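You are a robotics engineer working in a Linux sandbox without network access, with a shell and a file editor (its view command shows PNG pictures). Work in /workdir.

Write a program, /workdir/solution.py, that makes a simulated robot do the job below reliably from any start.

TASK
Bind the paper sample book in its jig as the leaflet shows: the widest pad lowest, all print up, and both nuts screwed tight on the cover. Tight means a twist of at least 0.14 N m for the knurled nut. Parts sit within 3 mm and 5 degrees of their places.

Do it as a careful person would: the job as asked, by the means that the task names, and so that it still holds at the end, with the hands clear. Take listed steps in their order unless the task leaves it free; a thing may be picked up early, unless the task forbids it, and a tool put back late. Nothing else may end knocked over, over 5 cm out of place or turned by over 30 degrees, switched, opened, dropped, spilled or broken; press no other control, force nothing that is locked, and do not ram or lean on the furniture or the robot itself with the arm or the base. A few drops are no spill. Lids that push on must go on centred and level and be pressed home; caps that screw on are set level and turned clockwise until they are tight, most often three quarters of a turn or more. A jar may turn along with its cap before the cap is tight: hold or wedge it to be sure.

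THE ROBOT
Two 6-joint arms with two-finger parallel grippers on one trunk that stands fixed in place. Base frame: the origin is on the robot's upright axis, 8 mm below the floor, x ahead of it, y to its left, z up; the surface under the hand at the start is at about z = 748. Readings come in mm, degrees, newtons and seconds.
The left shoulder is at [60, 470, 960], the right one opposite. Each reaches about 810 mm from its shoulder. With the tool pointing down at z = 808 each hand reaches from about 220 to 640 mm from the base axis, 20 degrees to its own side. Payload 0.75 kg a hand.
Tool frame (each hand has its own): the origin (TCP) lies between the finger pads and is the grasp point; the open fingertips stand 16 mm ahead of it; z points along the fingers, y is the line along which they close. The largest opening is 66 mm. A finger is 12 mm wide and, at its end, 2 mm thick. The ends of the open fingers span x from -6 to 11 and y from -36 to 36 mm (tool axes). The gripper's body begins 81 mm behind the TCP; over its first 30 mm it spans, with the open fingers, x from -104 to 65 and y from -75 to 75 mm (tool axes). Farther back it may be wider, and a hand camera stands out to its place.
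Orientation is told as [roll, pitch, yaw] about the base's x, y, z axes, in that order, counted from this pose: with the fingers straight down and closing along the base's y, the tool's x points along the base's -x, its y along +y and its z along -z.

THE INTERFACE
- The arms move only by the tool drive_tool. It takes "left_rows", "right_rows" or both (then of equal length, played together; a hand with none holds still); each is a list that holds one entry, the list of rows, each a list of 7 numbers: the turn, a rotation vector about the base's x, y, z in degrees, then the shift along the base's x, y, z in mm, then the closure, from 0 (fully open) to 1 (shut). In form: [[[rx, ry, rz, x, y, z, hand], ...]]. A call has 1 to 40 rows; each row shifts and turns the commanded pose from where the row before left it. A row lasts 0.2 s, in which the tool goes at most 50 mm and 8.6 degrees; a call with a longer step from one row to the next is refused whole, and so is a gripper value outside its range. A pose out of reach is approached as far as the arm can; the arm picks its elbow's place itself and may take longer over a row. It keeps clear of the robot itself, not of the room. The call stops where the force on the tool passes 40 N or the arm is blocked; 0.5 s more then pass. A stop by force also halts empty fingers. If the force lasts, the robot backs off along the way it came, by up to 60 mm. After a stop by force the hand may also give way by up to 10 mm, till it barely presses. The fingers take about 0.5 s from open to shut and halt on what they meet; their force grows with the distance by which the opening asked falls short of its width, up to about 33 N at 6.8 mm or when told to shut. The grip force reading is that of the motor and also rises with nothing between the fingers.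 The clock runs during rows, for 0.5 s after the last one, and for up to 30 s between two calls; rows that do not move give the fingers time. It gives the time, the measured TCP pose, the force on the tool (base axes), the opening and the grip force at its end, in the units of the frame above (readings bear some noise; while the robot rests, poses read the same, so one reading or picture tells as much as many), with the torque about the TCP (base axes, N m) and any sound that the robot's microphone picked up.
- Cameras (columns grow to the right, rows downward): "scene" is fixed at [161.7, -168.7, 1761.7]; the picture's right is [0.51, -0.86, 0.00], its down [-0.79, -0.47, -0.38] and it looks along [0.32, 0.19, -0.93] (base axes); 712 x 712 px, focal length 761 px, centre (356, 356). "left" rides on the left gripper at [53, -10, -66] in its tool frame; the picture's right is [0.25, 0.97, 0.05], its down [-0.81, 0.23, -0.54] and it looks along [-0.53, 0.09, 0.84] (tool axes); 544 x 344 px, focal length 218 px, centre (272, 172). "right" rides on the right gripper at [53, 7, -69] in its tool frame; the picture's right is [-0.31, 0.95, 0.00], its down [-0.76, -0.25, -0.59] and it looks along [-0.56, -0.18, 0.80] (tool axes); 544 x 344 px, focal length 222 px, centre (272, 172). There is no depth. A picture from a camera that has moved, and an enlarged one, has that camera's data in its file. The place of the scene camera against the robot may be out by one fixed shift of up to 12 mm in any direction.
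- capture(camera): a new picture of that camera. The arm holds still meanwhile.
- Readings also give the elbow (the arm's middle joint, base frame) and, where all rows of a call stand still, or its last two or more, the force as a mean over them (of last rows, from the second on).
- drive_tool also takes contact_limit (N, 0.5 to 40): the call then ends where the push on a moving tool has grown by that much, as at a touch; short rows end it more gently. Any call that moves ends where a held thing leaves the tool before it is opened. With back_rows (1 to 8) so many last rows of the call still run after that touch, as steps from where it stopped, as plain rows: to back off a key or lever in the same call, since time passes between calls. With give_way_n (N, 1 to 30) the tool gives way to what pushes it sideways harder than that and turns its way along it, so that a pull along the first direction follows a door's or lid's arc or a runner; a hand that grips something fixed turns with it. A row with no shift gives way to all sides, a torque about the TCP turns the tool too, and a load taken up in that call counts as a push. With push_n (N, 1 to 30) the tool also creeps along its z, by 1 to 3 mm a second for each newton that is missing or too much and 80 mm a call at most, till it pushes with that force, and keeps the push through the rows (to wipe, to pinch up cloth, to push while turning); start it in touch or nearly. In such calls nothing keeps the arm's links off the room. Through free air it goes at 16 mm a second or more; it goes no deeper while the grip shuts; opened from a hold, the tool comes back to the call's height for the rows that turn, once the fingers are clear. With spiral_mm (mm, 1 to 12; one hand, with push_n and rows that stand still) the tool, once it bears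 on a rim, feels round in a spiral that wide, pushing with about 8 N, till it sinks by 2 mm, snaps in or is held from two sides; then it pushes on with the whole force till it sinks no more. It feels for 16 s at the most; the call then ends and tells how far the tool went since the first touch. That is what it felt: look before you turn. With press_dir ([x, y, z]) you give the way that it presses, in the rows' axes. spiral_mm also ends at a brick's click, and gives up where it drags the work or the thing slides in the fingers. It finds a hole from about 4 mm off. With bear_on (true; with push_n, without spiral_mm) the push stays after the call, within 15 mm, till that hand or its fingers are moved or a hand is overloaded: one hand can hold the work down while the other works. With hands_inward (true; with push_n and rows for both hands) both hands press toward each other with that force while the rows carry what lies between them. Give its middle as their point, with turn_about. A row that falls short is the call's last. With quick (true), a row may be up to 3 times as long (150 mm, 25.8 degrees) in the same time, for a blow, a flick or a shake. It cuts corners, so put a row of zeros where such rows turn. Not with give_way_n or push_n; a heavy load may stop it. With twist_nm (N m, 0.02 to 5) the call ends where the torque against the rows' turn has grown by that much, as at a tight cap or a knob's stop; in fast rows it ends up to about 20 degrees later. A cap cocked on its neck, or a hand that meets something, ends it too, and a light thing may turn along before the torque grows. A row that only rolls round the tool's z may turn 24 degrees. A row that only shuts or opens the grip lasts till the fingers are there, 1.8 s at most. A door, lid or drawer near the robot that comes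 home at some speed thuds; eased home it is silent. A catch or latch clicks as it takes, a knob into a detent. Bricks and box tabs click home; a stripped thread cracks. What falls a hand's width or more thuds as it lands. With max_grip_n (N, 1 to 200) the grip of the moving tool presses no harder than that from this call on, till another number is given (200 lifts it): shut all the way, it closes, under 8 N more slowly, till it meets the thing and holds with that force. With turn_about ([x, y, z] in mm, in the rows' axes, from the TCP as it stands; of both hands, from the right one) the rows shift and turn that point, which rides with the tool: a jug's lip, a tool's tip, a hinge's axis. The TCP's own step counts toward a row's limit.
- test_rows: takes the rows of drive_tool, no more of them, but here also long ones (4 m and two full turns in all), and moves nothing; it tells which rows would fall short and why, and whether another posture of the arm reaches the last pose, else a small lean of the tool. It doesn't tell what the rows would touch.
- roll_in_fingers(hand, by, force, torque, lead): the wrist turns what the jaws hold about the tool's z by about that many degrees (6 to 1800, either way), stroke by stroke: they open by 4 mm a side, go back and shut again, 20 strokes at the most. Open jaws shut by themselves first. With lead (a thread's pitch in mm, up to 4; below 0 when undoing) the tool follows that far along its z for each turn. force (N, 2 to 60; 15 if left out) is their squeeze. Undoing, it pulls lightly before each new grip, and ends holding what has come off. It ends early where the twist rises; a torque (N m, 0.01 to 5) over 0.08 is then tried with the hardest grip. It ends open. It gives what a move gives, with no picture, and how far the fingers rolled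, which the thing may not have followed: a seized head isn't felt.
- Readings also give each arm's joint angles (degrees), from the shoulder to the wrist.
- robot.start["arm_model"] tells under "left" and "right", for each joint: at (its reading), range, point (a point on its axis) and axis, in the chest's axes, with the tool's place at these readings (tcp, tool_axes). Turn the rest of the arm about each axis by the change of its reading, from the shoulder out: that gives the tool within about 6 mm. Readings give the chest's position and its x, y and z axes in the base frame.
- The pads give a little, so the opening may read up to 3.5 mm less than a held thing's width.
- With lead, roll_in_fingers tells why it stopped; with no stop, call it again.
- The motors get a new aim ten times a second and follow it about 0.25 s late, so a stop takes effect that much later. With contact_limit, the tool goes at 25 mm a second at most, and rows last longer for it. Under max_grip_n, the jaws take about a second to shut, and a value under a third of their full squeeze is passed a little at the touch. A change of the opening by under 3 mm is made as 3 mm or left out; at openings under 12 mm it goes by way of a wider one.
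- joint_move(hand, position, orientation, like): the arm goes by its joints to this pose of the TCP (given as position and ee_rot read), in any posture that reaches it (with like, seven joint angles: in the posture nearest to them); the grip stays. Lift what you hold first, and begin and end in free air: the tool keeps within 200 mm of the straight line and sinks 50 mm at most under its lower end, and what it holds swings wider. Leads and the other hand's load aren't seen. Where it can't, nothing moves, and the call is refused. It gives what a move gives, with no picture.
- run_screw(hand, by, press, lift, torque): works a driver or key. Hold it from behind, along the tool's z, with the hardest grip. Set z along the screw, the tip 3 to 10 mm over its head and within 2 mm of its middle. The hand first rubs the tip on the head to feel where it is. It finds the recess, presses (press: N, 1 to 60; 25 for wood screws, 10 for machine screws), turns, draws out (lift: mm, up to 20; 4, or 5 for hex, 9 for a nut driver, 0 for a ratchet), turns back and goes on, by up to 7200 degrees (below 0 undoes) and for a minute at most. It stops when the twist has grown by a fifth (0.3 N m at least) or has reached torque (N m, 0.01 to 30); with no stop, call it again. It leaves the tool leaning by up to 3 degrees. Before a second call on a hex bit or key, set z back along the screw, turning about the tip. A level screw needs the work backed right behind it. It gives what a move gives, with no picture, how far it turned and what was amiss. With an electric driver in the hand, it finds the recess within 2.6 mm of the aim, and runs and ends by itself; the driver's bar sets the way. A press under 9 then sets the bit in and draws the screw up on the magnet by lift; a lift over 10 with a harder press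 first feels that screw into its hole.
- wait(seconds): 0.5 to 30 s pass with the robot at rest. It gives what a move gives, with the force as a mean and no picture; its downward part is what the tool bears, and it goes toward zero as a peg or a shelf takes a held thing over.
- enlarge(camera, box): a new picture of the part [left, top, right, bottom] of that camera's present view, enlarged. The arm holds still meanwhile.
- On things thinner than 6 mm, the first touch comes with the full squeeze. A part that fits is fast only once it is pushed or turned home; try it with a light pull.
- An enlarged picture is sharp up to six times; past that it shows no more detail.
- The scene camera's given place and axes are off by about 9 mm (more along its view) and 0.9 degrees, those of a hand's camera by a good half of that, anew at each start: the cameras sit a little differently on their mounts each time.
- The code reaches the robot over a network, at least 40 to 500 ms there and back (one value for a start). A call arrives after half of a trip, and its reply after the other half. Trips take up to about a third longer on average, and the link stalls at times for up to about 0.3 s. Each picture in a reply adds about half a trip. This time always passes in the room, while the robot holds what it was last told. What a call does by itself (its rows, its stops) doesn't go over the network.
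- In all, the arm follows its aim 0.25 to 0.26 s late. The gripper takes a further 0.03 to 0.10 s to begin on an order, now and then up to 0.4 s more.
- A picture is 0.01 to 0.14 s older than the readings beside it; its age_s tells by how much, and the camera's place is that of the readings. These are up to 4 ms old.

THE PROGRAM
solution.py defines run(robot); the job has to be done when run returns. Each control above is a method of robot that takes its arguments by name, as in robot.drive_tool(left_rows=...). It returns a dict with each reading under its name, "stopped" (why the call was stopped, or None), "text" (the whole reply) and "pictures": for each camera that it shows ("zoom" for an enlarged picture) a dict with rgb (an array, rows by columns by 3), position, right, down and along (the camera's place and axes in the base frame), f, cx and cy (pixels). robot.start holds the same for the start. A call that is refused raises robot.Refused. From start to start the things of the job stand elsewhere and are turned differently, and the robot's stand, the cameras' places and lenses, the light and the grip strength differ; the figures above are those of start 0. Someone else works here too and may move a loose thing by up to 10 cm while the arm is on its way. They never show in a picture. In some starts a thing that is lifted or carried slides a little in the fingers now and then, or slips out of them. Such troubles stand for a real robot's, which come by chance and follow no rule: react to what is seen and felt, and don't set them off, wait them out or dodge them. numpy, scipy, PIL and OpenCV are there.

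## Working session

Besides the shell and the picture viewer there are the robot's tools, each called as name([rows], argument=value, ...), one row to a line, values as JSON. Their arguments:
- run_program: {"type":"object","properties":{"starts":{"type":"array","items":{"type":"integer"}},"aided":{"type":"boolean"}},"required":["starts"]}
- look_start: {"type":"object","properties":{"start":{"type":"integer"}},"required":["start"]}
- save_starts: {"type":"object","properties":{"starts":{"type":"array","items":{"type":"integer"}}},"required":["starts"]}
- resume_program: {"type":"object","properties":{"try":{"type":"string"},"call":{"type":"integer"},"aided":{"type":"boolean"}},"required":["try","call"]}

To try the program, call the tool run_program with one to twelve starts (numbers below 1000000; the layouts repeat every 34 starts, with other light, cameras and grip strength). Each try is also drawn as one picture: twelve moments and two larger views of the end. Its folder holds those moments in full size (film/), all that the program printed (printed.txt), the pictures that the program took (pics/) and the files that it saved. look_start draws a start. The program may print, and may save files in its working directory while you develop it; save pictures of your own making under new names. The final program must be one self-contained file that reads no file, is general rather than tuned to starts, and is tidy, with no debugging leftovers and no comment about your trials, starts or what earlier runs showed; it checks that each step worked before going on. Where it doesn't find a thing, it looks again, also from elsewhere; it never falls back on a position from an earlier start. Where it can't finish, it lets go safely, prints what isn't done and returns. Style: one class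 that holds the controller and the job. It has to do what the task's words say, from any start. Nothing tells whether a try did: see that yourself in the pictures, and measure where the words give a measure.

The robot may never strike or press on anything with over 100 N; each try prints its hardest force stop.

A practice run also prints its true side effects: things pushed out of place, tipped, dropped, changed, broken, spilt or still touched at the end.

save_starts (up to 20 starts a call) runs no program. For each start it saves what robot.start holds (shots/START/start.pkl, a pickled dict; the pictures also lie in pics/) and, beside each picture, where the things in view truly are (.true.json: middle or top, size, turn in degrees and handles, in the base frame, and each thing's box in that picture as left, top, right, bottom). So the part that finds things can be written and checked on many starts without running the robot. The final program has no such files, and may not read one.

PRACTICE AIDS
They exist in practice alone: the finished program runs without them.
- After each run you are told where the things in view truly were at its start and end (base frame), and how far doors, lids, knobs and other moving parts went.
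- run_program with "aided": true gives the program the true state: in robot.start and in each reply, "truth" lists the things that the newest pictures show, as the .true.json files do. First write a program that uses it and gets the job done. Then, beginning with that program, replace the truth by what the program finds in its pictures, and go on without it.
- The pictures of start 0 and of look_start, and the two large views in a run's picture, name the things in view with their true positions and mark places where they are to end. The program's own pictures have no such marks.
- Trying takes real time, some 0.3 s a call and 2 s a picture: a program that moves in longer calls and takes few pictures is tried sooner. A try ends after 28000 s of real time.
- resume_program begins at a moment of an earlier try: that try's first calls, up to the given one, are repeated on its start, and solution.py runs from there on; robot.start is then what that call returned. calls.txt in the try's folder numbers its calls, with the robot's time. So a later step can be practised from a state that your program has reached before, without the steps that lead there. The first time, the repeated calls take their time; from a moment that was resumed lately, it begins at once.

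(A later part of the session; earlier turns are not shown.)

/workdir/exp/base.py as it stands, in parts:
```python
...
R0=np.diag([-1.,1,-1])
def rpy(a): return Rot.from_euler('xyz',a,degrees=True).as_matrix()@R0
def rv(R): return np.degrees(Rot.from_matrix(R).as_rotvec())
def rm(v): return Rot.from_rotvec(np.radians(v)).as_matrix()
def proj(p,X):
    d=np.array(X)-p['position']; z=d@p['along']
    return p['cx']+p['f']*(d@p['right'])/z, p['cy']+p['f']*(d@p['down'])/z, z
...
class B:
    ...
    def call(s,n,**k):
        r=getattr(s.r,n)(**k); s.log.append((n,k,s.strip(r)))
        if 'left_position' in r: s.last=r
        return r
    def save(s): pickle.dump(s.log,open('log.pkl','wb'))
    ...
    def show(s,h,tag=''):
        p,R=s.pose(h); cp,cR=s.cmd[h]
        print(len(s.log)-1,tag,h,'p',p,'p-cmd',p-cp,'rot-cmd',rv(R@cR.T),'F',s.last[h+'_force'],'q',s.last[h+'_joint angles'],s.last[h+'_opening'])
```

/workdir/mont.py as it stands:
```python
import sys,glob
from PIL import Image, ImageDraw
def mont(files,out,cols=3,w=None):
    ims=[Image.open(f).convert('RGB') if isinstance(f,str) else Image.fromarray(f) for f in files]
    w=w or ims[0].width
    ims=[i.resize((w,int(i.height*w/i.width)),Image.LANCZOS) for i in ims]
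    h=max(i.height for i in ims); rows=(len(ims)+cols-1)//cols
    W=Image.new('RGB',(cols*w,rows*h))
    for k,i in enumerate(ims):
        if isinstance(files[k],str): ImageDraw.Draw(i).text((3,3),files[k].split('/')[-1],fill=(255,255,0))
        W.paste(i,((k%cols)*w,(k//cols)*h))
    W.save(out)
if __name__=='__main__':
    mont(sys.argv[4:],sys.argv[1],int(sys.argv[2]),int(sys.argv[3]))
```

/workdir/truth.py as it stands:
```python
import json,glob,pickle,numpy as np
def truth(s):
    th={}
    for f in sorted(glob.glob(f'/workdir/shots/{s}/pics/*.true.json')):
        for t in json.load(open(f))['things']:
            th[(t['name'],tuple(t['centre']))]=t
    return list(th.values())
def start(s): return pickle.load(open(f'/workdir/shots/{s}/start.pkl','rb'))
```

```bash
cd /workdir; python3 -c "
from truth import *
for s in (0,34,68,30,64,22,56):
    d=start(s); T=truth(s)
    print(s,d['left_position'],d['pictures']['scene']['position'],d['pictures']['scene']['f'], d['pictures']['left']['f'])
    print('   ',[(t['name'][0],[int(x) for x in t['centre']],int(t['size'][0]),int(t['yaw']),t['tilt']) for t in sorted(T,key=lambda t:(t['name'],-t['size'][1])) if t['name'][0] in 'bfks'])
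import sys; sys.path.insert(0,'exp')
from base import *
for s in list(range(12))+[34,35,68]:
    d=start(s)
    o=[]
    for h in('left','right'):
        R=rpy(d[h+'_ee_rot']); p=d['pictures'][h]
        o+=[R.T@(p['position']-d[h+'_position']),R.T@p['right'],R.T@p['along'],p['f']]
    print(s,*o)
"
P=runs/005_start7/pics; python3 mont.py pics/a.png 3 544 $P/002_zoom.png $P/003_zoom.png $P/005_zoom.png $P/010_right.png $P/076_right.png $P/078_right.png
```

```text
0 [338.2, 104.3, 1035.2] [ 161.7 -168.7 1761.7] 761.0 217.6
    [('b', [440, -24, 782], 149, -96, 0), ('f', [323, 0, 750], 149, -59, 0), ('k', [586, -353, 755], 21, 63, 0), ('k', [524, -75, 755], 21, 2, 0), ('s', [497, -214, 753], 149, 90, 0), ('s', [338, 320, 764], 149, 91, 8), ('s', [687, 237, 753], 149, -22, 0), ('s', [299, -234, 761], 149, 44, 7)]
34 [336.8, 107.9, 1033.8] [  -9.6 -559.6 1940.6] 978.1 212.3
    [('b', [440, -24, 782], 149, -96, 0), ('f', [323, 0, 750], 149, -59, 0), ('k', [586, -353, 755], 21, 63, 0), ('k', [524, -75, 755], 21, 2, 0), ('s', [497, -214, 753], 149, 90, 0), ('s', [338, 320, 764], 149, 91, 8), ('s', [687, 237, 753], 149, -22, 0), ('s', [299, -234, 761], 149, 44, 7)]
68 [397.5, 127.5, 962.6] [-180.9 1049.3 1285.5] 978.1 221.3
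    [('b', [440, -24, 782], 149, -96, 0), ('f', [323, 0, 750], 149, -59, 0), ('k', [586, -353, 755], 21, 63, 0), ('k', [524, -75, 755], 21, 2, 0), ('s', [497, -214, 753], 149, 90, 0), ('s', [338, 320, 764], 149, 91, 8), ('s', [687, 237, 753], 149, -22, 0), ('s', [299, -234, 761], 149, 44, 7)]
30 [337.6, 106.7, 1001.1] [ 191.3  646.6 1461.8] 797.0 224.5
    [('b', [542, -24, 774], 154, -96, 0), ('f', [430, -21, 742], 154, 108, 0), ('k', [605, -70, 746], 21, 167, 0), ('k', [540, -182, 746], 21, -30, 0), ('s', [408, -199, 757], 154, -147, 0), ('s', [438, 207, 754], 154, 118, 7), ('s', [589, 273, 747], 154, -8, 1), ('s', [694, -337, 745], 154, -27, 0)]
64 [335.6, 113.2, 1047.0] [  84.7 -619.1 1489.2] 818.6 199.8
    [('b', [542, -24, 774], 154, -96, 0), ('f', [430, -21, 742], 154, 108, 0), ('k', [605, -70, 746], 21, 167, 0), ('k', [540, -182, 746], 21, -30, 0), ('s', [408, -199, 757], 154, -147, 0), ('s', [438, 207, 754], 154, 118, 7), ('s', [589, 273, 747], 154, -8, 1), ('s', [694, -337, 745], 154, -27, 0)]
22 [341.5, 242.1, 1079.0] [-386.4 -698.6 1585. ] 924.8 206.1
    [('b', [454, 59, 776], 149, -94, 0), ('f', [458, 302, 754], 149, -88, 5), ('k', [327, 151, 749], 20, 125, 0), ('k', [382, -59, 749], 20, -41, 0), ('s', [564, -291, 759], 149, -41, 28), ('s', [356, 352, 760], 149, 79, 0), ('s', [546, 277, 760], 149, -104, 0), ('s', [331, -37, 747], 149, 99, 0)]
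56 [311.8, 168.9, 1053.4] [-406.4 -689.3 1571. ] 922.9 202.1
    [('b', [454, 59, 776], 149, -94, 0), ('f', [458, 302, 754], 149, -88, 5), ('k', [327, 151, 749], 20, 125, 0), ('k', [382, -59, 749], 20, -41, 0), ('s', [564, -291, 759], 149, -41, 28), ('s', [356, 352, 760], 149, 79, 0), ('s', [546, 277, 760], 149, -104, 0), ('s', [331, -37, 747], 149, 99, 0)]
0 [ 52.46 -10.5  -66.46] [0.25 0.97 0.05] [-0.53  0.09  0.84] 217.6 [ 54.6    7.76 -69.91] [-0.31  0.95 -0.  ] [-0.56 -0.18  0.8 ] 222.4
1 [ 52.88 -14.99 -66.23] [0.25 0.96 0.07] [-0.58  0.09  0.81] 235.7 [ 53.1   13.18 -68.48] [-0.3   0.95 -0.01] [-0.61 -0.18  0.77] 229.8
2 [ 51.34 -15.52 -64.9 ] [0.27 0.96 0.05] [-0.58  0.12  0.8 ] 234.8 [ 52.92  10.58 -70.84] [-0.2   0.98 -0.01] [-0.53 -0.1   0.84] 191.9
3 [ 52.42  -9.77 -67.29] [0.31 0.95 0.04] [-0.53  0.14  0.83] 202.9 [ 50.32   7.14 -68.88] [-0.31  0.95 -0.05] [-0.53 -0.13  0.83] 218.0
4 [ 50.56 -16.88 -67.94] [ 0.16  0.99 -0.01] [-0.63  0.11  0.77] 241.1 [ 52.24  12.78 -65.91] [-0.3   0.95 -0.04] [-0.61 -0.16  0.77] 207.4
5 [ 48.15 -14.73 -64.12] [ 0.2   0.98 -0.03] [-0.59  0.15  0.79] 216.7 [ 53.16  18.84 -68.99] [-0.28  0.96  0.04] [-0.53 -0.18  0.82] 226.1
6 [ 49.58 -11.18 -67.21] [0.3  0.95 0.07] [-0.61  0.14  0.78] 231.6 [ 54.45  19.09 -67.62] [-0.31  0.95 -0.06] [-0.59 -0.14  0.79] 223.8
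7 [ 49.62  -8.   -69.74] [0.29 0.95 0.1 ] [-0.6   0.1   0.79] 216.6 [ 48.68  15.37 -69.33] [-0.28  0.96 -0.09] [-0.61 -0.1   0.79] 221.7
8 [ 46.3  -13.18 -68.74] [ 0.31  0.95 -0.01] [-0.62  0.21  0.75] 219.8 [ 54.15  19.68 -67.26] [-0.25  0.96 -0.08] [-0.56 -0.08  0.82] 205.8
9 [ 45.87  -9.82 -65.31] [0.28 0.96 0.04] [-0.57  0.13  0.81] 233.2 [ 54.28  13.46 -68.7 ] [-0.3   0.95 -0.03] [-0.63 -0.17  0.75] 202.4
10 [ 47.89 -14.23 -67.88] [0.29 0.95 0.1 ] [-0.57  0.09  0.82] 206.3 [ 52.58   7.47 -66.45] [-0.29  0.96  0.02] [-0.57 -0.19  0.8 ] 223.3
11 [ 49.27 -19.6  -65.32] [ 0.22  0.98 -0.01] [-0.64  0.15  0.75] 192.0 [ 53.05  16.72 -66.07] [-0.25  0.97  0.06] [-0.52 -0.19  0.83] 232.0
34 [ 55.07  -8.69 -67.42] [0.29 0.96 0.04] [-0.56  0.13  0.82] 212.3 [ 53.07   9.13 -70.35] [-0.21  0.98 -0.05] [-0.64 -0.1   0.76] 224.4
35 [ 53.01 -15.61 -67.59] [0.24 0.97 0.01] [-0.57  0.13  0.81] 201.1 [ 52.     9.88 -69.16] [-0.29  0.95 -0.1 ] [-0.59 -0.1   0.8 ] 201.9
68 [ 49.47 -13.73 -63.63] [0.22 0.97 0.05] [-0.58  0.09  0.81] 221.3 [ 60.37  10.27 -70.49] [-0.24  0.97 -0.02] [-0.52 -0.11  0.85] 222.3
```

View /workdir/pics/a.png

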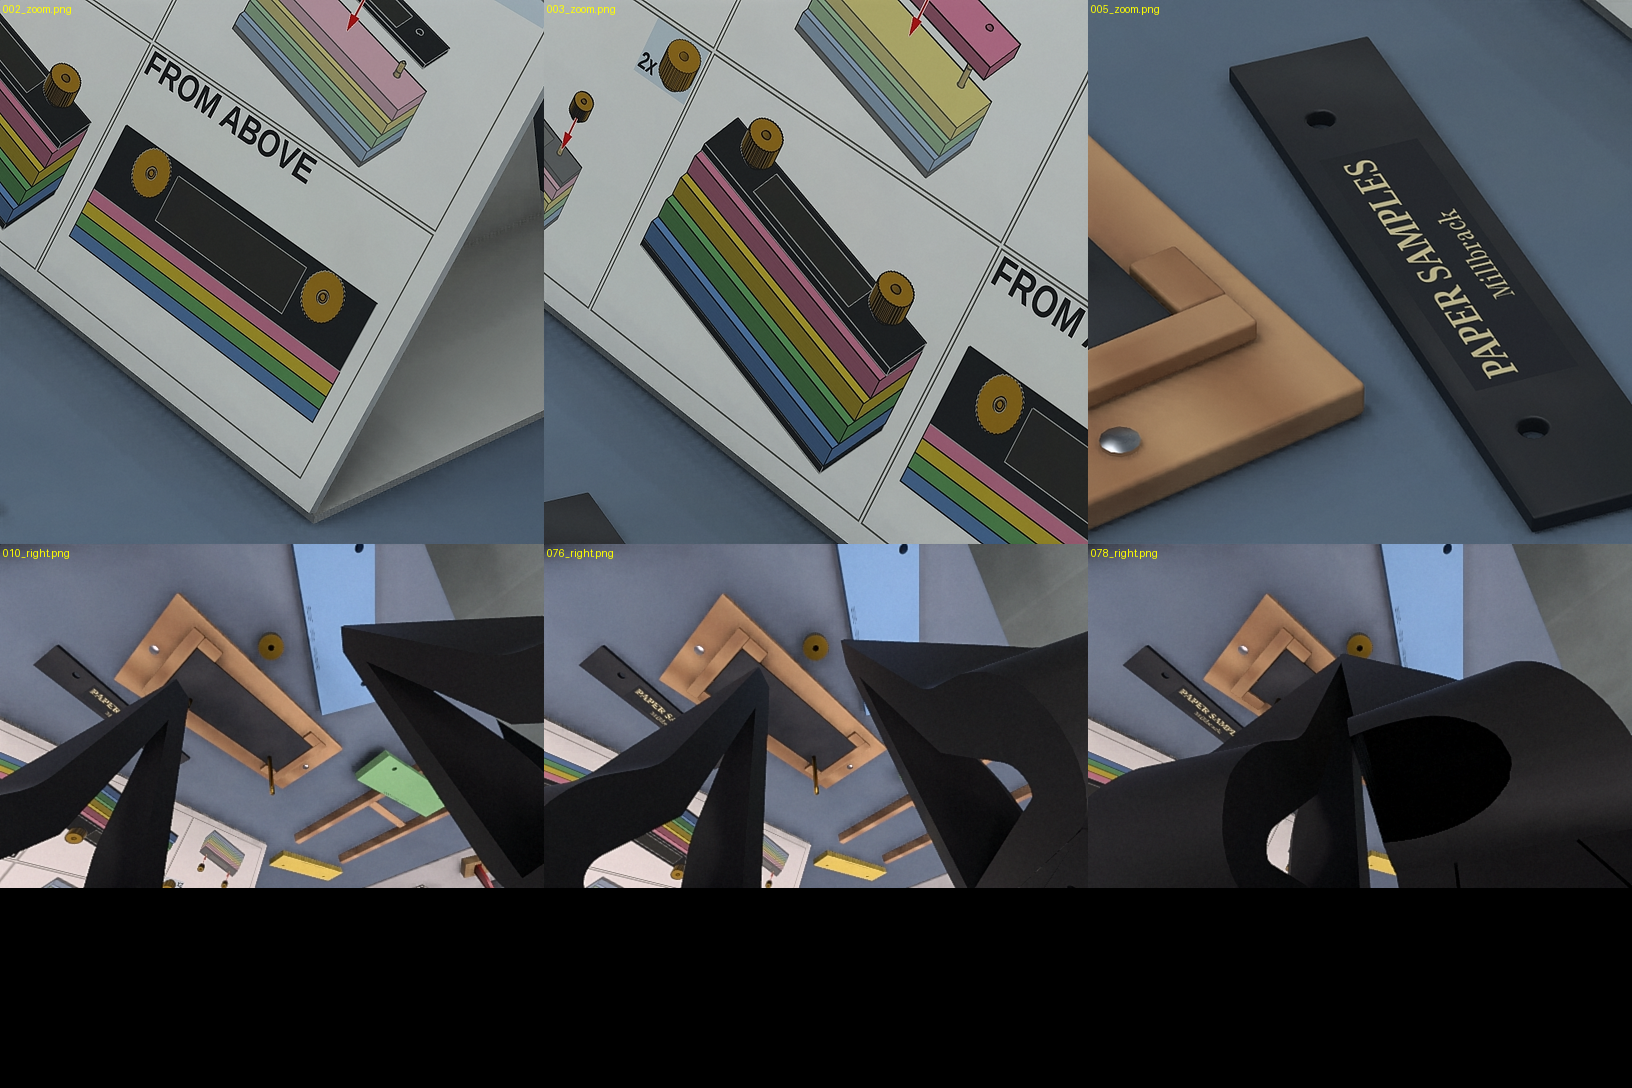

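```bash
cd /workdir; cat >> exp/base.py <<'E'
def rx(a): c,s=np.cos(np.radians(a)),np.sin(np.radians(a)); return np.array([[1,0,0],[0,c,-s],[0,s,c]])
def ry(a): c,s=np.cos(np.radians(a)),np.sin(np.radians(a)); return np.array([[c,0,s],[0,1,0],[-s,0,c]])
def rz(a): c,s=np.cos(np.radians(a)),np.sin(np.radians(a)); return np.array([[c,-s,0],[s,c,0],[0,0,1]])
RT=np.array([[0,0,1],[0,1,0],[-1.,0,0]])
SG={'left':-1,'right':1}
def fk(h,q,full=False):
    g=SG[h]; S=np.array([60,-470*g,960.])
    R=rz(g*q[0])@ry(q[1]); e=S+R@[60,0,300]
    R=R@ry(q[2]-90); w=e+R@[300,0,0]
    R=R@rx(g*q[3])@ry(q[4])@rx(g*q[5])@RT
    return (w+199.7*R[:,2],R,e) if full else (w+199.7*R[:,2],R)
def ik(h,p,R):
    g=SG[h]; w=np.array(p)-199.7*R[:,2]-[60,-470*g,960.]
    az=np.degrees(np.arctan2(w[1],w[0])); d=np.linalg.norm(w); a=np.hypot(60,300); off=np.degrees(np.arctan2(60,300))
    if d>a+300-2: return None
    bend=np.degrees(np.arccos((d*d-a*a-300**2)/(2*a*300)))
    q2=np.degrees(np.arccos(w[2]/d)-np.arccos((a*a+d*d-300**2)/(2*a*d)))-off; q3=bend+off
    M=(rz(az)@ry(q2+q3-90)).T@R@RT.T
    q5=np.degrees(np.arccos(M[0,0])); q4=np.degrees(np.arctan2(M[1,0],-M[2,0])); q6=np.degrees(np.arctan2(M[0,1],M[0,2]))
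    return np.array([g*az,q2,q3,g*q4,q5,g*q6])
def qread(r,h):
    from scipy.optimize import least_squares
    q0=np.delete(r[h+'_joint angles'],2); p=np.array(r[h+'_position']); R=rpy(r[h+'_ee_rot']); e=np.array(r[h+'_elbow'])
    def f(q):
        a,b,c=fk(h,q,True); return np.r_[(q-q0)/.03,(a-p)/.08,rv(b@R.T)/.04,(c-e)/.2]
    return least_squares(f,q0).x
def goq(b,h,q,n=None,**k):
    p,R=b.cmd[h]; q0=ik(h,p,R); q=np.array(q,float)
    if n is None:
        n=1
        while True:
            P=[fk(h,q0+(q-q0)*i/n) for i in range(n+1)]
            if all(np.linalg.norm(P[i+1][0]-P[i][0])<40 and np.linalg.norm(rv(P[i+1][1]@P[i][1].T))<8 for i in range(n)): break
            n+=1
    return pathq(b,h,[q0+(q-q0)*(i+1)/n for i in range(n)],**k)
def pathq(b,h,Q,g=None,**k):
    p,R=b.cmd[h]; rows=[]
    if g is not None: b.g[h]=g
    for q in Q:
        p1,R1=fk(h,q); rows.append([*map(float,rv(R1@R.T)),*map(float,p1-p),b.g[h]]); p,R=p1,R1
    for i in range(0,len(rows),40):
        r=b.call('drive_tool',**{h+'_rows':[rows[i:i+40]]},**k)
        x=extra(r)
        if x: print('  !!',len(b.log)-1,x)
    b.cmd[h]=(p,R); return r
def extra(r): return [l for l in r['text'].split('\n') if not l.startswith(('left_','right_','chest','clock','left joints','right joints'))]
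E
cat exp/base.py > solution.py; cat >> solution.py <<'E'
def run(robot):
    b=B(robot); T=robot.start['truth']; rng=np.random.default_rng(0)
    bb=[t for t in T if t['name']=='back board'][0]; c=np.array(bb['centre']); top=bb['foot_top_z'][1]
    park=[-10,-25,105,0,95,0]
    goq(b,'left',park)
    h='right'; sc=robot.start['pictures']['scene']
    # gripper shape
    p=np.array([330,-60,1050.]); v=p-sc['position']; v/=np.linalg.norm(v)
    z=np.array([0.2,1,0]); z=z-v*(z@v); z/=np.linalg.norm(z)
    for R in (np.c_[np.cross(v,z),v,z],np.c_[-v,np.cross(z,-v),z],np.c_[v,np.cross(z,v),z]):
        q=ik(h,p,R); print(q)
        if abs(q[5])>174 or abs(q[3])>174: continue
        goq(b,h,q); b.show(h)
        u,w,d=proj(sc,p-70*z); m=135*sc['f']/d
        b.call('enlarge',camera='scene',box=[int(u-m),int(w-m),int(u+m),int(w+m)])
        u,w,d=proj(sc,p-10*z); m=55*sc['f']/d
        b.call('enlarge',camera='scene',box=[int(u-m),int(w-m),int(u+m),int(w+m)])
    q0=ik(h,[c[0],c[1],top+80],rx(25)@rpy([0,0,-90])); print('q0',q0)
    goq(b,h,q0); print('FRIC',len(b.log))
    x=0
    for d in [.2]*12+[-.2]*20+[.1]*30+[-.5]*8+[.5]*8+[-.05]*10:
        x+=d; goq(b,h,q0+x)
    print('END',len(b.log))
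    for i in range(30):
        goq(b,h,q0+rng.uniform(-3,3,6),n=int(rng.integers(1,6)))
    b.save()
E
```

```text
(no output)
```

run_program(starts=[26,3], aided=true)

```text
start 26: the program crashed; ended at 127 s after 116 calls; force stops 0; side effects: none; picture: runs/007_start26/film.png
truly, at the start (base frame, mm): sample pad middle [419.0, -314.0, 747.0], turned 82.0 degrees; sample pad middle [330.0, 32.0, 736.0], turned -68.0 degrees; sample pad middle [586.0, 304.0, 745.0], turned 150.0 degrees; sample pad middle [298.0, -196.0, 747.0], turned -59.0 degrees; front cover middle [381.0, 275.0, 736.0], turned 156.0 degrees; knurled nut middle [537.0, -61.0, 738.0], turned -77.0 degrees; knurled nut middle [679.0, -261.0, 738.0], turned 134.0 degrees; paper rest middle [366.0, -255.0, 737.0], turned -89.0 degrees; back board middle [451.0, -10.0, 765.0], turned -92.0 degrees; paper rest middle [422.0, 281.0, 737.0], turned -97.0 degrees; leaflet middle [698.0, -2.0, 864.0], turned -87.0 degrees; dinosaur skull middle [400.0, -554.0, 760.0], turned -125.0 degrees
truly, at the end (base frame, mm): sample pad middle [419.0, -314.0, 747.0], turned 82.0 degrees; sample pad middle [330.0, 32.0, 736.0], turned -68.0 degrees; sample pad middle [586.0, 304.0, 745.0], turned 150.0 degrees; sample pad middle [298.0, -196.0, 747.0], turned -59.0 degrees; front cover middle [381.0, 275.0, 736.0], turned 156.0 degrees; knurled nut middle [679.0, -261.0, 738.0], turned 134.0 degrees; back board middle [451.0, -10.0, 765.0], turned -92.0 degrees; leaflet middle [698.0, -2.0, 864.0], turned -87.0 degrees; paper rest middle [366.0, -255.0, 737.0], turned -89.0 degrees; paper rest middle [422.0, 281.0, 737.0], turned -97.0 degrees; rocket fin middle [330.0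, 642.0, 760.0], turned -102.0 degrees; rocket fin middle [279.0, 652.0, 760.0], turned -102.0 degrees; rocket fin middle [381.0, 631.0, 760.0], turned -102.0 degrees; rocket fin middle [431.0, 620.0, 760.0], turned -102.0 degrees; fin holder middle [355.0, 636.0, 737.0], turned -102.0 degrees
[ 43.21   5.16 125.68 131.73  49.89 106.94]
2  right p [ 333.4  -57.4 1042.4] p-cmd [ 3.4  2.6 -7.6] rot-cmd [-2.65  1.05  0.95] F [5.1, 3.3, -2.6] q [42.7, 6.0, 0.0, 124.0, 127.4, 48.0, 110.6] 66.0
[ 43.21   5.16 125.68 131.73  49.89  16.94]
5  right p [ 333.3  -59.2 1042.7] p-cmd [ 3.3  0.8 -7.3] rot-cmd [-2.08  1.63 -1.04] F [4.4, 4.6, -2.0] q [43.5, 5.3, 0.0, 125.3, 131.2, 47.1, 18.6] 66.0
[  43.21    5.16  125.68  131.73   49.89 -163.06]
8  right p [ 328.9  -61.7 1048.4] p-cmd [-1.1 -1.7 -1.6] rot-cmd [-0.18  1.31  1.16] F [-3.2, -2.0, -0.4] q [42.5, 5.4, 0.0, 125.5, 129.4, 50.6, -160.4] 66.0
q0 [ 43.85  44.42  60.9   20.93  58.54 125.38]
FRIC 12
END 100
Traceback (most recent call last):
  File "solution.py", line 107, in run
    goq(b,h,q0+rng.uniform(-3,3,6),n=int(rng.integers(1,6)))
    ~~~^^^^^^^^^^^^^^^^^^^^^^^^^^^^^^^^^^^^^^^^^^^^^^^^^^^^^
  File "solution.py", line 71, in goq
    return pathq(b,h,[q0+(q-q0)*(i+1)/n for i in range(n)],**k)
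  File "solution.py", line 78, in pathq
    r=b.call('drive_tool',**{h+'_rows':[rows[i:i+40]]},**k)
  File "solution.py", line 18, in call
    r=getattr(s.r,n)(**k); s.log.append((n,k,s.strip(r)))
Refused: row 1 steps farther than a row can; nothing moved

start 3: the simulator could not run this start; take another
```

```bash
cd /workdir; sed -i 's/rng.integers(1,6)/rng.integers(2,7)/' solution.py; P=runs/007_start26/pics; ls $P/*zoom*png;  python3 mont.py pics/a.png 3 600 $P/*zoom*png
```

```text
runs/007_start26/pics/004_zoom.png
runs/007_start26/pics/005_zoom.png
runs/007_start26/pics/007_zoom.png
runs/007_start26/pics/008_zoom.png
runs/007_start26/pics/011_zoom.png
runs/007_start26/pics/012_zoom.png
```

run_program(starts=[26], aided=true)

```text
start 26: the program ran to its end; ended at 152 s after 129 calls; force stops 0; side effects: none; picture: runs/008_start26/film.png
truly, at the start (base frame, mm): sample pad middle [419.0, -314.0, 747.0], turned 82.0 degrees; sample pad middle [330.0, 32.0, 736.0], turned -68.0 degrees; sample pad middle [586.0, 304.0, 745.0], turned 150.0 degrees; sample pad middle [298.0, -196.0, 747.0], turned -59.0 degrees; front cover middle [381.0, 275.0, 736.0], turned 156.0 degrees; knurled nut middle [537.0, -61.0, 738.0], turned -77.0 degrees; knurled nut middle [679.0, -261.0, 738.0], turned 134.0 degrees; paper rest middle [366.0, -255.0, 737.0], turned -89.0 degrees; back board middle [451.0, -10.0, 765.0], turned -92.0 degrees; paper rest middle [422.0, 281.0, 737.0], turned -97.0 degrees; leaflet middle [698.0, -2.0, 864.0], turned -87.0 degrees; dinosaur skull middle [400.0, -554.0, 760.0], turned -125.0 degrees
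truly, at the end (base frame, mm): sample pad middle [419.0, -314.0, 747.0], turned 82.0 degrees; sample pad middle [330.0, 32.0, 736.0], turned -68.0 degrees; sample pad middle [586.0, 304.0, 745.0], turned 150.0 degrees; sample pad middle [298.0, -196.0, 747.0], turned -59.0 degrees; front cover middle [381.0, 275.0, 736.0], turned 156.0 degrees; knurled nut middle [679.0, -261.0, 738.0], turned 134.0 degrees; back board middle [451.0, -10.0, 765.0], turned -92.0 degrees; leaflet middle [698.0, -2.0, 864.0], turned -87.0 degrees; paper rest middle [366.0, -255.0, 737.0], turned -89.0 degrees; paper rest middle [422.0, 281.0, 737.0], turned -97.0 degrees; rocket fin middle [330.0, 642.0, 760.0], turned -102.0 degrees; rocket fin middle [279.0, 652.0, 760.0], turned -102.0 degrees; rocket fin middle [381.0, 631.0, 760.0], turned -102.0 degrees; rocket fin middle [431.0, 620.0, 760.0], turned -102.0 degrees; fin holder middle [355.0, 636.0, 737.0], turned -102.0 degrees
[ 43.21   5.16 125.68 131.73  49.89 106.94]
2  right p [ 333.4  -57.4 1042.4] p-cmd [ 3.4  2.6 -7.6] rot-cmd [-2.65  1.05  0.95] F [5.1, 3.3, -2.6] q [42.7, 6.0, 0.0, 124.0, 127.4, 48.0, 110.6] 66.0
[ 43.21   5.16 125.68 131.73  49.89  16.94]
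5  right p [ 333.3  -59.2 1042.7] p-cmd [ 3.3  0.8 -7.3] rot-cmd [-2.08  1.63 -1.04] F [4.4, 4.6, -2.0] q [43.5, 5.3, 0.0, 125.3, 131.2, 47.1, 18.6] 66.0
[  43.21    5.16  125.68  131.73   49.89 -163.06]
8  right p [ 328.2  -61.3 1048.2] p-cmd [-1.8 -1.3 -1.8] rot-cmd [-0.2   1.32  1.25] F [-3.8, -2.5, -0.5] q [42.6, 5.4, 0.0, 125.5, 129.3, 50.5, -160.4] 66.0
q0 [ 43.85  44.42  60.9   20.93  58.54 125.38]
FRIC 12
END 100
```

View /workdir/pics/a.png

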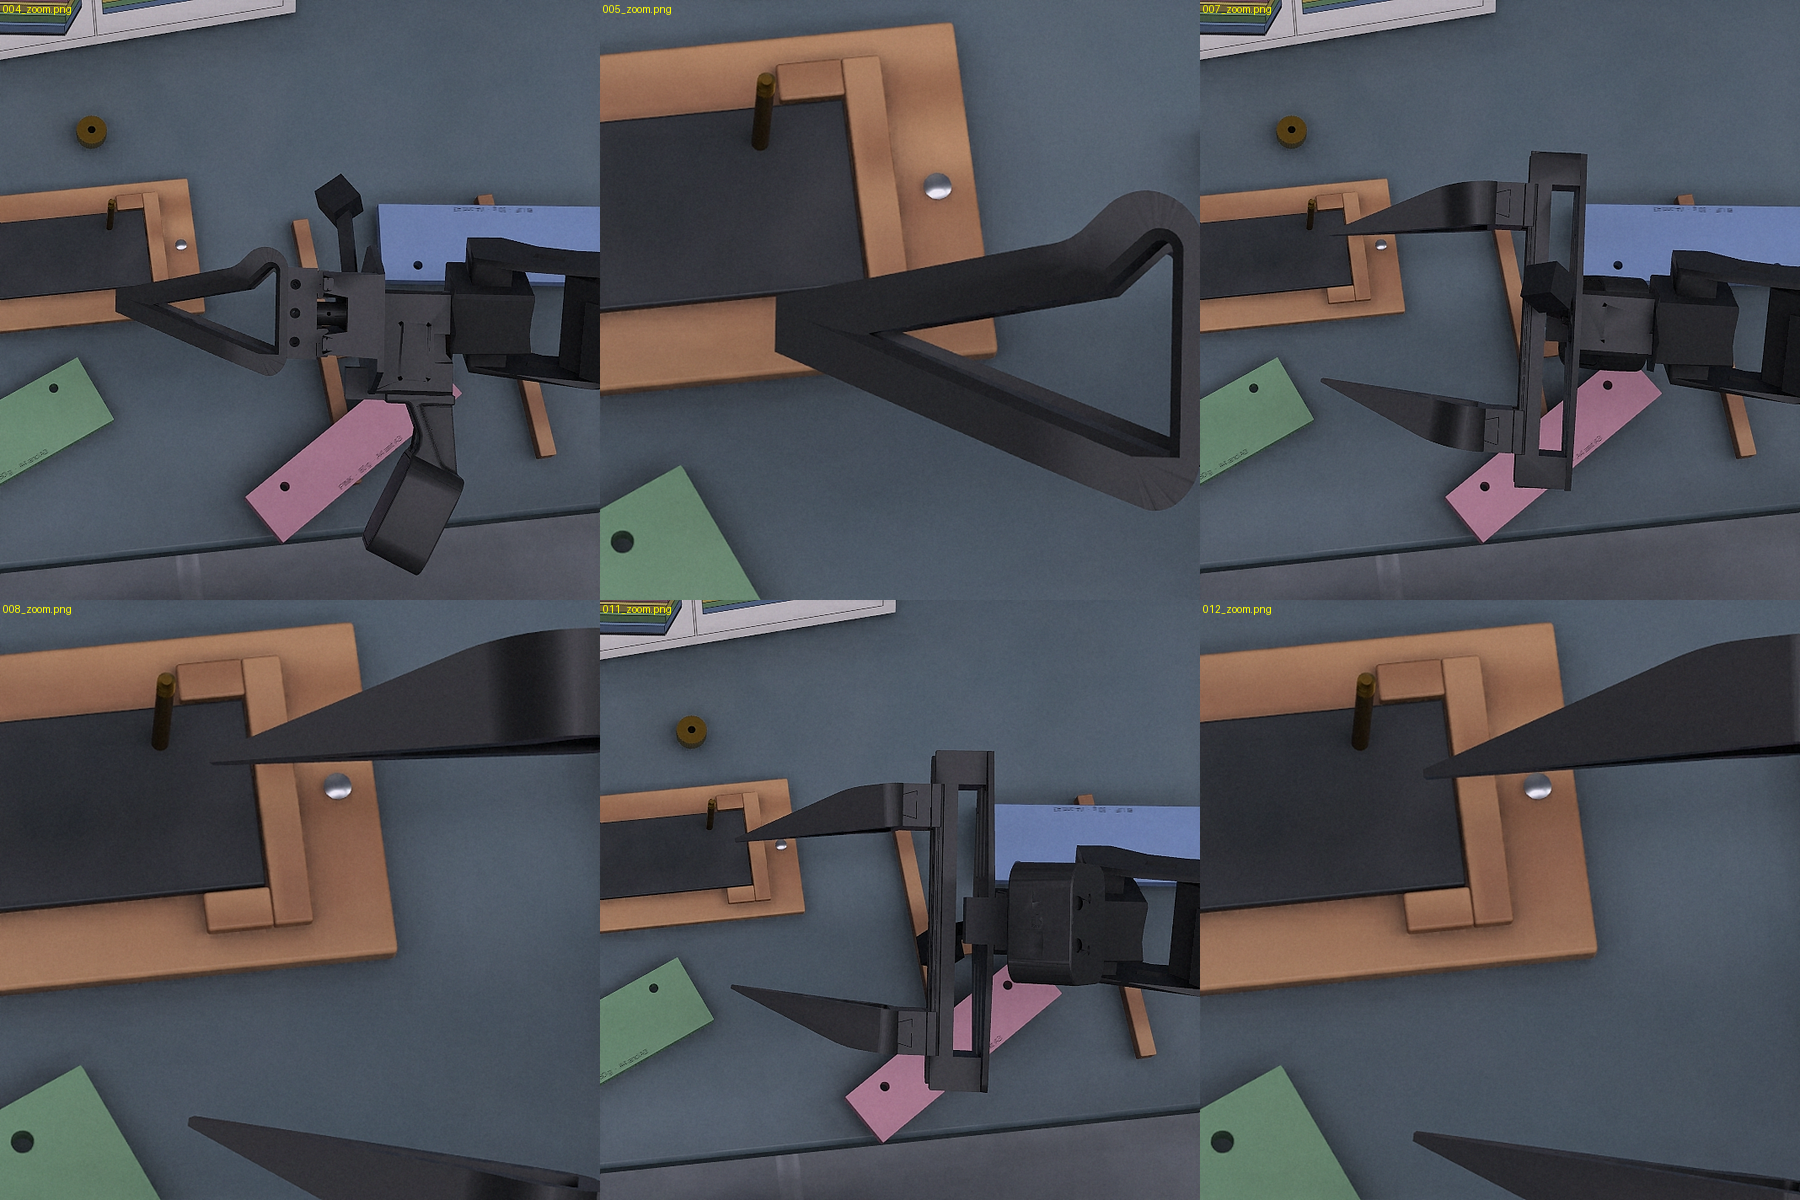

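```bash
cd /workdir; python3 -c "import matplotlib; print(matplotlib.__version__)"; cat > exp/fric.py <<'E'
import sys; sys.path.insert(0,'/workdir/exp')
from base import *
L=pickle.load(open(sys.argv[1]+'/log.pkl','rb')); h='right'
p,R=np.array(L[0][2][h+'_position']),rpy(L[0][2][h+'_ee_rot'])
D=[]
for i,(n,k,r) in enumerate(L):
    if n=='drive_tool' and h+'_rows' in k:
        for row in k[h+'_rows'][0]: R=rm(row[:3])@R; p=p+row[3:6]
        qc=ik(h,p,R); q=qread(r,h)
        J=np.zeros((6,6)); a,b=fk(h,q)
        for j in range(6):
            a1,b1=fk(h,q+np.eye(6)[j]*.01); J[:,j]=np.r_[(a1-a)/1000,np.radians(rv(b1@b.T))]/np.radians(.01)
        tau=J.T@np.r_[r[h+'_force'],r[h+'_torque']]
        D.append(np.r_[i,qc,q,tau,len(k[h+'_rows'][0]),r['clock']])
D=np.array(D); np.save('/tmp/D.npy',D)
import cv2
W=np.full((900,1800,3),255,np.uint8)
S=D[(D[:,0]>=11)&(D[:,0]<100)]
for j in range(6):
    ox,oy=(j%2)*900,(j//2)*300
    for col,c in((1+j,(0,0,255)),(7+j,(255,0,0))):
        pts=np.c_[ox+10+np.arange(len(S))*9.8,oy+150-(S[:,col]-S[0,1+j])*55].astype(np.int32)
        cv2.polylines(W,[pts],False,c,1,cv2.LINE_AA)
        for q in pts: cv2.circle(W,tuple(map(int,q)),2,c,-1)
    for y in(-2,-1,0,1,2): cv2.line(W,(ox,oy+150+55*y),(ox+890,oy+150+55*y),(200,200,200))
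cv2.imwrite('/workdir/pics/a.png',W)
S=D[D[:,0]>=99]
for a,b in zip(S[:-1],S[1:]): print(int(b[19]),'%.1f'%(b[20]-a[20]),'dcmd',b[1:7]-a[7:13],'err',b[7:13]-b[1:7],'tau',b[13:19])
E
python3 exp/fric.py runs/008_start26
```

```text
4 1.4 dcmd [-0.46 -3.19 -2.49 -2.06 -0.73  0.02] err [ 0.38  2.57 -0.52 -1.46  1.31  1.35] tau [-0.1   1.98  0.89 -0.15 -0.07 -0.03]
5 1.7 dcmd [ 0.17 -0.93  5.89  6.26 -6.18 -1.68] err [ 0.32  0.65 -1.68 -2.35  1.58  2.18] tau [ 0.   -1.84 -1.5   0.16 -0.39 -0.02]
4 1.5 dcmd [-4.49  0.47 -2.88  2.64  1.65 -5.53] err [ 0.53  0.48 -0.82 -2.02  1.13  2.04] tau [ 0.91  1.39  2.85 -0.14  1.87  0.02]
4 1.5 dcmd [-0.57 -4.11  3.79  0.72 -0.68 -1.54] err [ 0.48  2.99 -2.11 -1.65  1.39  1.52] tau [-0.57  0.34 -2.09  0.06 -2.11  0.01]
6 1.9 dcmd [ 5.33  2.15  2.2   1.67 -0.96 -1.49] err [ 0.16  0.32 -1.19 -1.97  1.48  1.91] tau [ 0.78  0.    1.51  0.05  1.32 -0.01]
2 1.2 dcmd [-1.82 -3.05 -1.06  0.98 -0.27  1.36] err [ 0.7   2.56 -0.41 -1.94  1.06  1.56] tau [ 0.45  1.94  0.82  0.01 -0.21 -0.02]
3 1.3 dcmd [-2.88 -2.28  0.48  2.59 -4.37 -4.82] err [ 0.49  2.18 -0.66 -2.1   1.29  2.  ] tau [ 0.01  0.05 -1.21  0.09 -0.97 -0.01]
6 1.8 dcmd [-1.27 -1.87 -0.77  3.53  1.4  -2.91] err [ 0.49  1.96 -0.78 -1.95  1.07  1.98] tau [-0.07  1.44  0.89 -0.25  0.04 -0.03]
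5 1.7 dcmd [ 3.4  -5.35  2.29 -2.14 -3.09  1.36] err [ 0.21  3.01 -2.03 -1.82  2.19  1.48] tau [-0.78 -0.5  -2.59  0.07 -1.99  0.04]
3 1.3 dcmd [-5.16 -0.93  1.21  1.46 -1.41 -4.46] err [ 0.47  1.03 -0.98 -1.77  1.2   1.92] tau [ 0.02 -0.24 -0.02  0.07 -0.03  0.04]
5 1.7 dcmd [ 3.25 -2.26  5.44  3.42 -4.05  0.06] err [ 0.18  2.05 -1.22 -2.35  1.56  1.96] tau [-0.62 -0.12 -2.18 -0.06 -1.69 -0.08]
6 1.9 dcmd [-1.57  2.48 -1.43  2.71  1.53  0.24] err [ 0.57  0.07 -0.22 -1.92  0.78  1.57] tau [ 0.76  0.79  2.67 -0.11  1.89 -0.04]
2 1.1 dcmd [ 2.48 -3.04  1.77  2.35 -1.33 -2.82] err [ 0.12  2.98 -1.84 -2.1   1.69  2.14] tau [-0.13  1.1  -0.43 -0.12 -0.96 -0.03]
4 1.6 dcmd [-1.41 -1.48  2.89 -0.2  -0.49 -1.29] err [ 0.47  1.44 -0.97 -1.53  0.93  1.06] tau [-0.04 -0.45 -1.86  0.2  -1.48 -0.04]
4 1.5 dcmd [ 0.93 -5.62  0.56  6.73  0.44 -5.74] err [ 0.05  2.41 -0.23 -1.75  0.66  1.45] tau [-0.72  1.52  0.27 -0.34 -0.59  0.03]
6 1.9 dcmd [-0.52  2.44 -2.07 -2.75 -1.59  3.2 ] err [ 0.52  0.44 -0.87 -1.73  1.19  1.39] tau [ 0.74  1.    2.49 -0.02  1.68  0.02]
2 1.1 dcmd [-4.26 -2.14  0.65  5.92 -5.75 -2.54] err [ 0.49  2.31 -0.9  -2.21  1.66  2.14] tau [-0.25  0.53 -0.52 -0.03 -0.57  0.02]
5 1.7 dcmd [-1.92 -1.23 -1.66  1.17  1.17 -0.96] err [ 0.51  1.32 -0.78 -1.85  1.2   1.47] tau [ 0.93  1.73  2.23 -0.11  1.16 -0.04]
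2 1.1 dcmd [-0.28 -0.59  1.08 -0.63 -1.7  -1.25] err [ 0.29  0.58 -1.24 -2.    1.73  2.04] tau [ 0.49  0.44  1.11  0.05  0.95 -0.01]
4 1.5 dcmd [ 0.87 -4.17  6.17  1.29 -3.56 -6.1 ] err [ 0.24  2.98 -2.1  -2.01  1.93  2.4 ] tau [-0.57  0.42 -2.23  0.08 -1.97  0.03]
4 1.5 dcmd [ 1.72 -1.11  1.63  4.02 -0.95 -1.65] err [ 0.11  1.01 -1.15 -2.18  1.03  1.78] tau [-0.04 -0.3  -0.55 -0.03 -0.43 -0.05]
6 1.9 dcmd [ 0.14  1.42 -1.49  2.13  0.8   0.84] err [ 0.14  0.23 -0.54 -1.98  0.92  1.15] tau [ 0.75  1.26  3.06 -0.22  2.08 -0.06]
6 2.1 dcmd [-3.02 -3.55  3.79 -1.08  0.45 -3.75] err [ 0.41  2.69 -1.51 -1.6   1.47  1.64] tau [-0.48 -0.67 -3.01  0.23 -2.27  0.01]
6 1.9 dcmd [-1.22 -2.94 -3.48  5.26 -4.76  0.08] err [ 0.46  2.62 -1.02 -2.34  1.77  1.83] tau [ 0.22  1.57  0.61 -0.13  0.02 -0.07]
3 1.2 dcmd [ 5.14 -4.05  5.74 -1.22 -1.13 -3.47] err [ 0.01  3.24 -2.44 -1.81  1.63  1.76] tau [-1.06  0.23 -2.36 -0.06 -2.27  0.03]
4 1.5 dcmd [ 0.19  0.66 -0.89  3.07  1.26  0.95] err [ 0.12  0.36 -1.08 -2.06  1.48  1.35] tau [ 0.94  0.65  2.53 -0.09  1.89 -0.06]
3 1.4 dcmd [-2.91 -2.95  5.2   2.34 -5.56 -1.35] err [ 0.6   2.66 -1.68 -2.1   1.97  1.76] tau [-0.57 -0.52 -2.81  0.2  -2.04  0.01]
6 2.0 dcmd [ 0.34  1.03  1.26  4.69  2.1  -5.56] err [ 0.14  0.14 -1.05 -2.2   1.03  1.94] tau [-0.15 -0.44  0.93 -0.17  0.84  0.01]
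4 1.5 dcmd [-3.3  -1.87 -0.22 -1.28 -3.83  2.04] err [ 0.44  2.1  -1.03 -1.82  1.74  1.49] tau [ 0.18  1.22  1.22 -0.06  0.66  0.01]
4 1.6 dcmd [ 2.18 -4.96 -0.1   3.96 -3.58 -1.06] err [ 0.27  3.03 -1.45 -2.3   1.95  2.03] tau [ 0.29  1.83  1.19 -0.14  0.35 -0.03]Traceback (most recent call last):
  File "<string>", line 1, in <module>
    import matplotlib; print(matplotlib.__version__)
    ^^^^^^^^^^^^^^^^^
ModuleNotFoundError: No module named 'matplotlib'
```

View /workdir/pics/a.png

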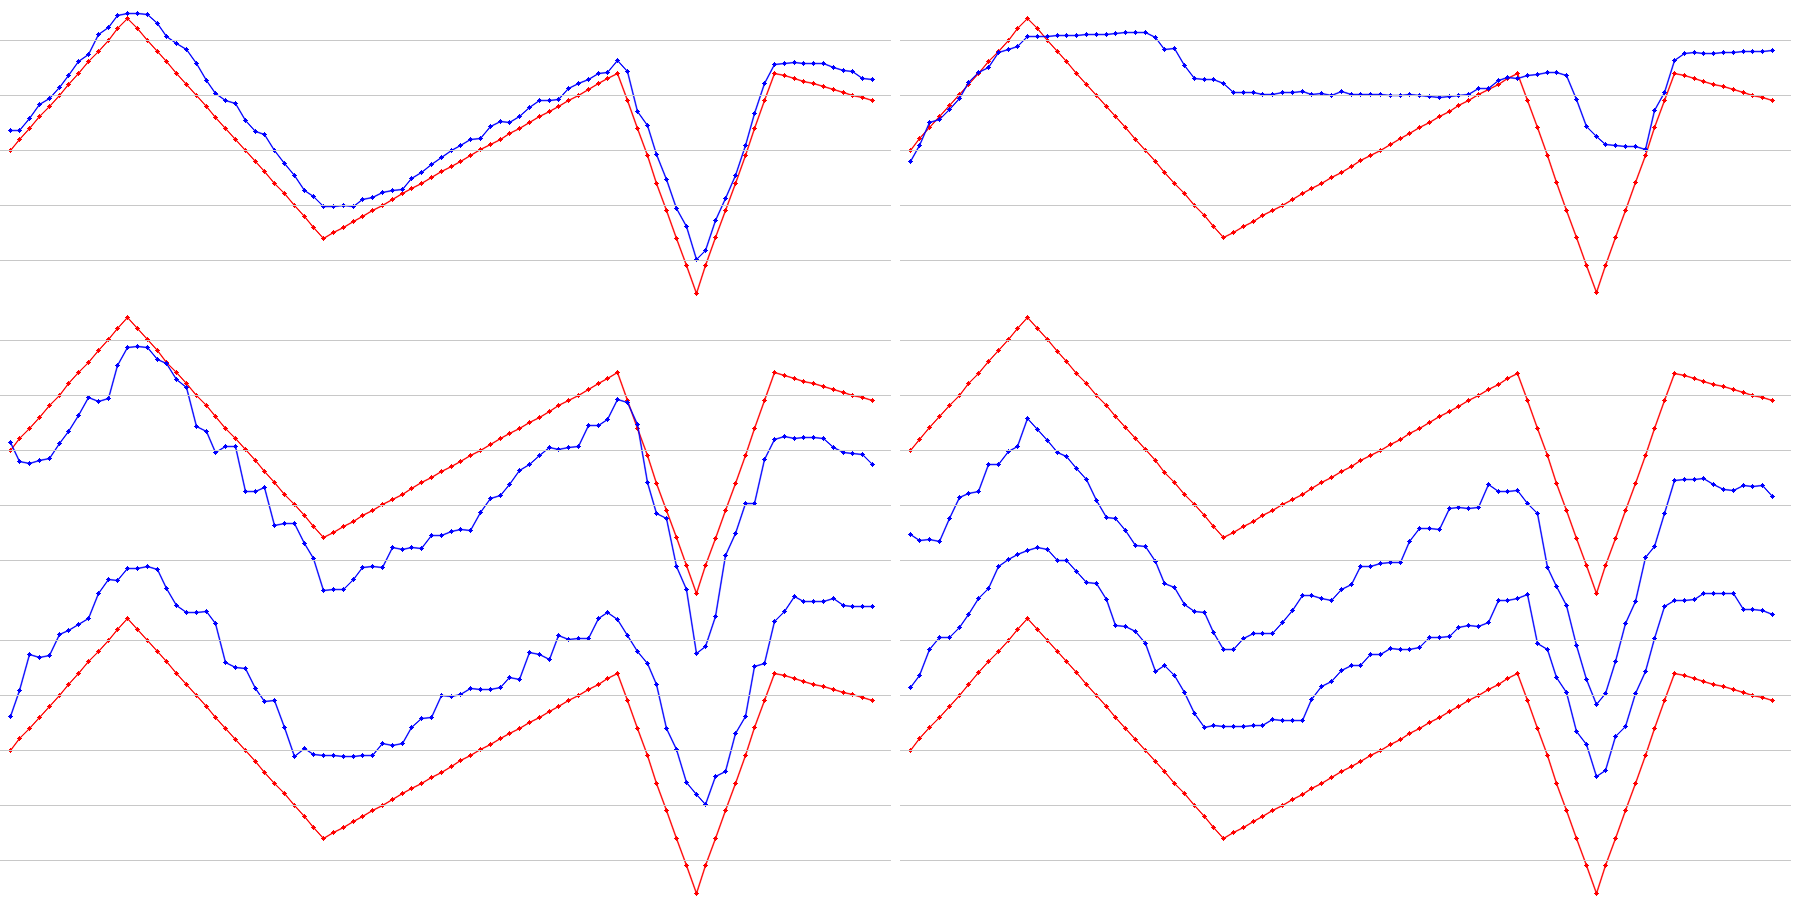

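```bash
cd /workdir; cat >> exp/base.py <<'E'
def jmove(b,h,q):
    p,R=fk(h,q)
    r=b.call('joint_move',hand=h,position=[*map(float,p)],orientation=[*map(float,Rot.from_matrix(R@R0).as_euler('xyz',degrees=True))],like=[*map(float,np.insert(q,2,0))])
    b.cmd[h]=(p,R); x=extra(r)
    if x: print('  !!',len(b.log)-1,x)
    return r
def run(robot):
    b=B(robot)
    try: main(b,robot)
    finally: b.save()
E
cat exp/base.py > solution.py; cat >> solution.py <<'E'
def main(b,robot):
    h='right'
    q0=np.array([43,35,75,15,62,100.])
    jmove(b,'left',np.array([-10,-25,105,0,95,0.]))
    jmove(b,h,q0); b.show(h)
    for i in range(3): goq(b,h,q0); b.show(h)
    for j in range(6):
        x=0
        for d in [.1]*20+[-.1]*30+[.5]*2:
            x+=d; goq(b,h,q0+x*np.eye(6)[j]*(1.5 if j==1 else 1))
E
cat > exp/fric.py <<'E'
import sys; sys.path.insert(0,'/workdir/exp')
from base import *
import cv2
def load(run,h):
    L=pickle.load(open(run+'/log.pkl','rb'))
    p,R=np.array(L[0][2][h+'_position']),rpy(L[0][2][h+'_ee_rot'])
    D=[]
    for i,(n,k,r) in enumerate(L):
        if n=='joint_move' and k['hand']==h: p,R=np.array(k['position']),rpy(k['orientation'])
        elif n=='drive_tool' and h+'_rows' in k:
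            for row in k[h+'_rows'][0]: R=rm(row[:3])@R; p=p+row[3:6]
        else: continue
        D.append(np.r_[i,ik(h,p,R),qread(r,h),r[h+'_force'],r[h+'_torque'],r['clock'],p,r[h+'_position']])
    return np.array(D)
def plot(series,out,w=1700,hh=170,grid=1):
    W=np.full((hh*len(series),w,3),255,np.uint8)
    for j,S in enumerate(series):
        lo=min(np.min(s) for s in S); hi=max(np.max(s) for s in S)+1e-9
        Y=lambda v:(j*hh+hh-8-(v-lo)/(hi-lo)*(hh-16))
        if (hi-lo)/grid<30:
            for y in np.arange(np.ceil(lo/grid),hi/grid)*grid: cv2.line(W,(0,int(Y(y))),(w,int(Y(y))),(210,210,210))
        cv2.line(W,(0,j*hh),(w,j*hh),0); cv2.putText(W,'%.2f..%.2f'%(lo,hi),(5,j*hh+15),0,.45,0)
        for s,c in zip(S,((0,0,255),(255,0,0),(0,150,0),(0,0,0))):
            pts=np.c_[10+np.arange(len(s))*(w-20)/len(s),Y(np.array(s))].astype(np.int32)
            cv2.polylines(W,[pts],False,c,1,cv2.LINE_AA)
    cv2.imwrite(out,W)
if __name__=='__main__':
    D=load(sys.argv[1],'right')
    plot([(D[:,1+j],D[:,7+j]) for j in range(6)]+[D[:,13:16].T],'/workdir/pics/a.png')
E
```

```text
(no output)
```

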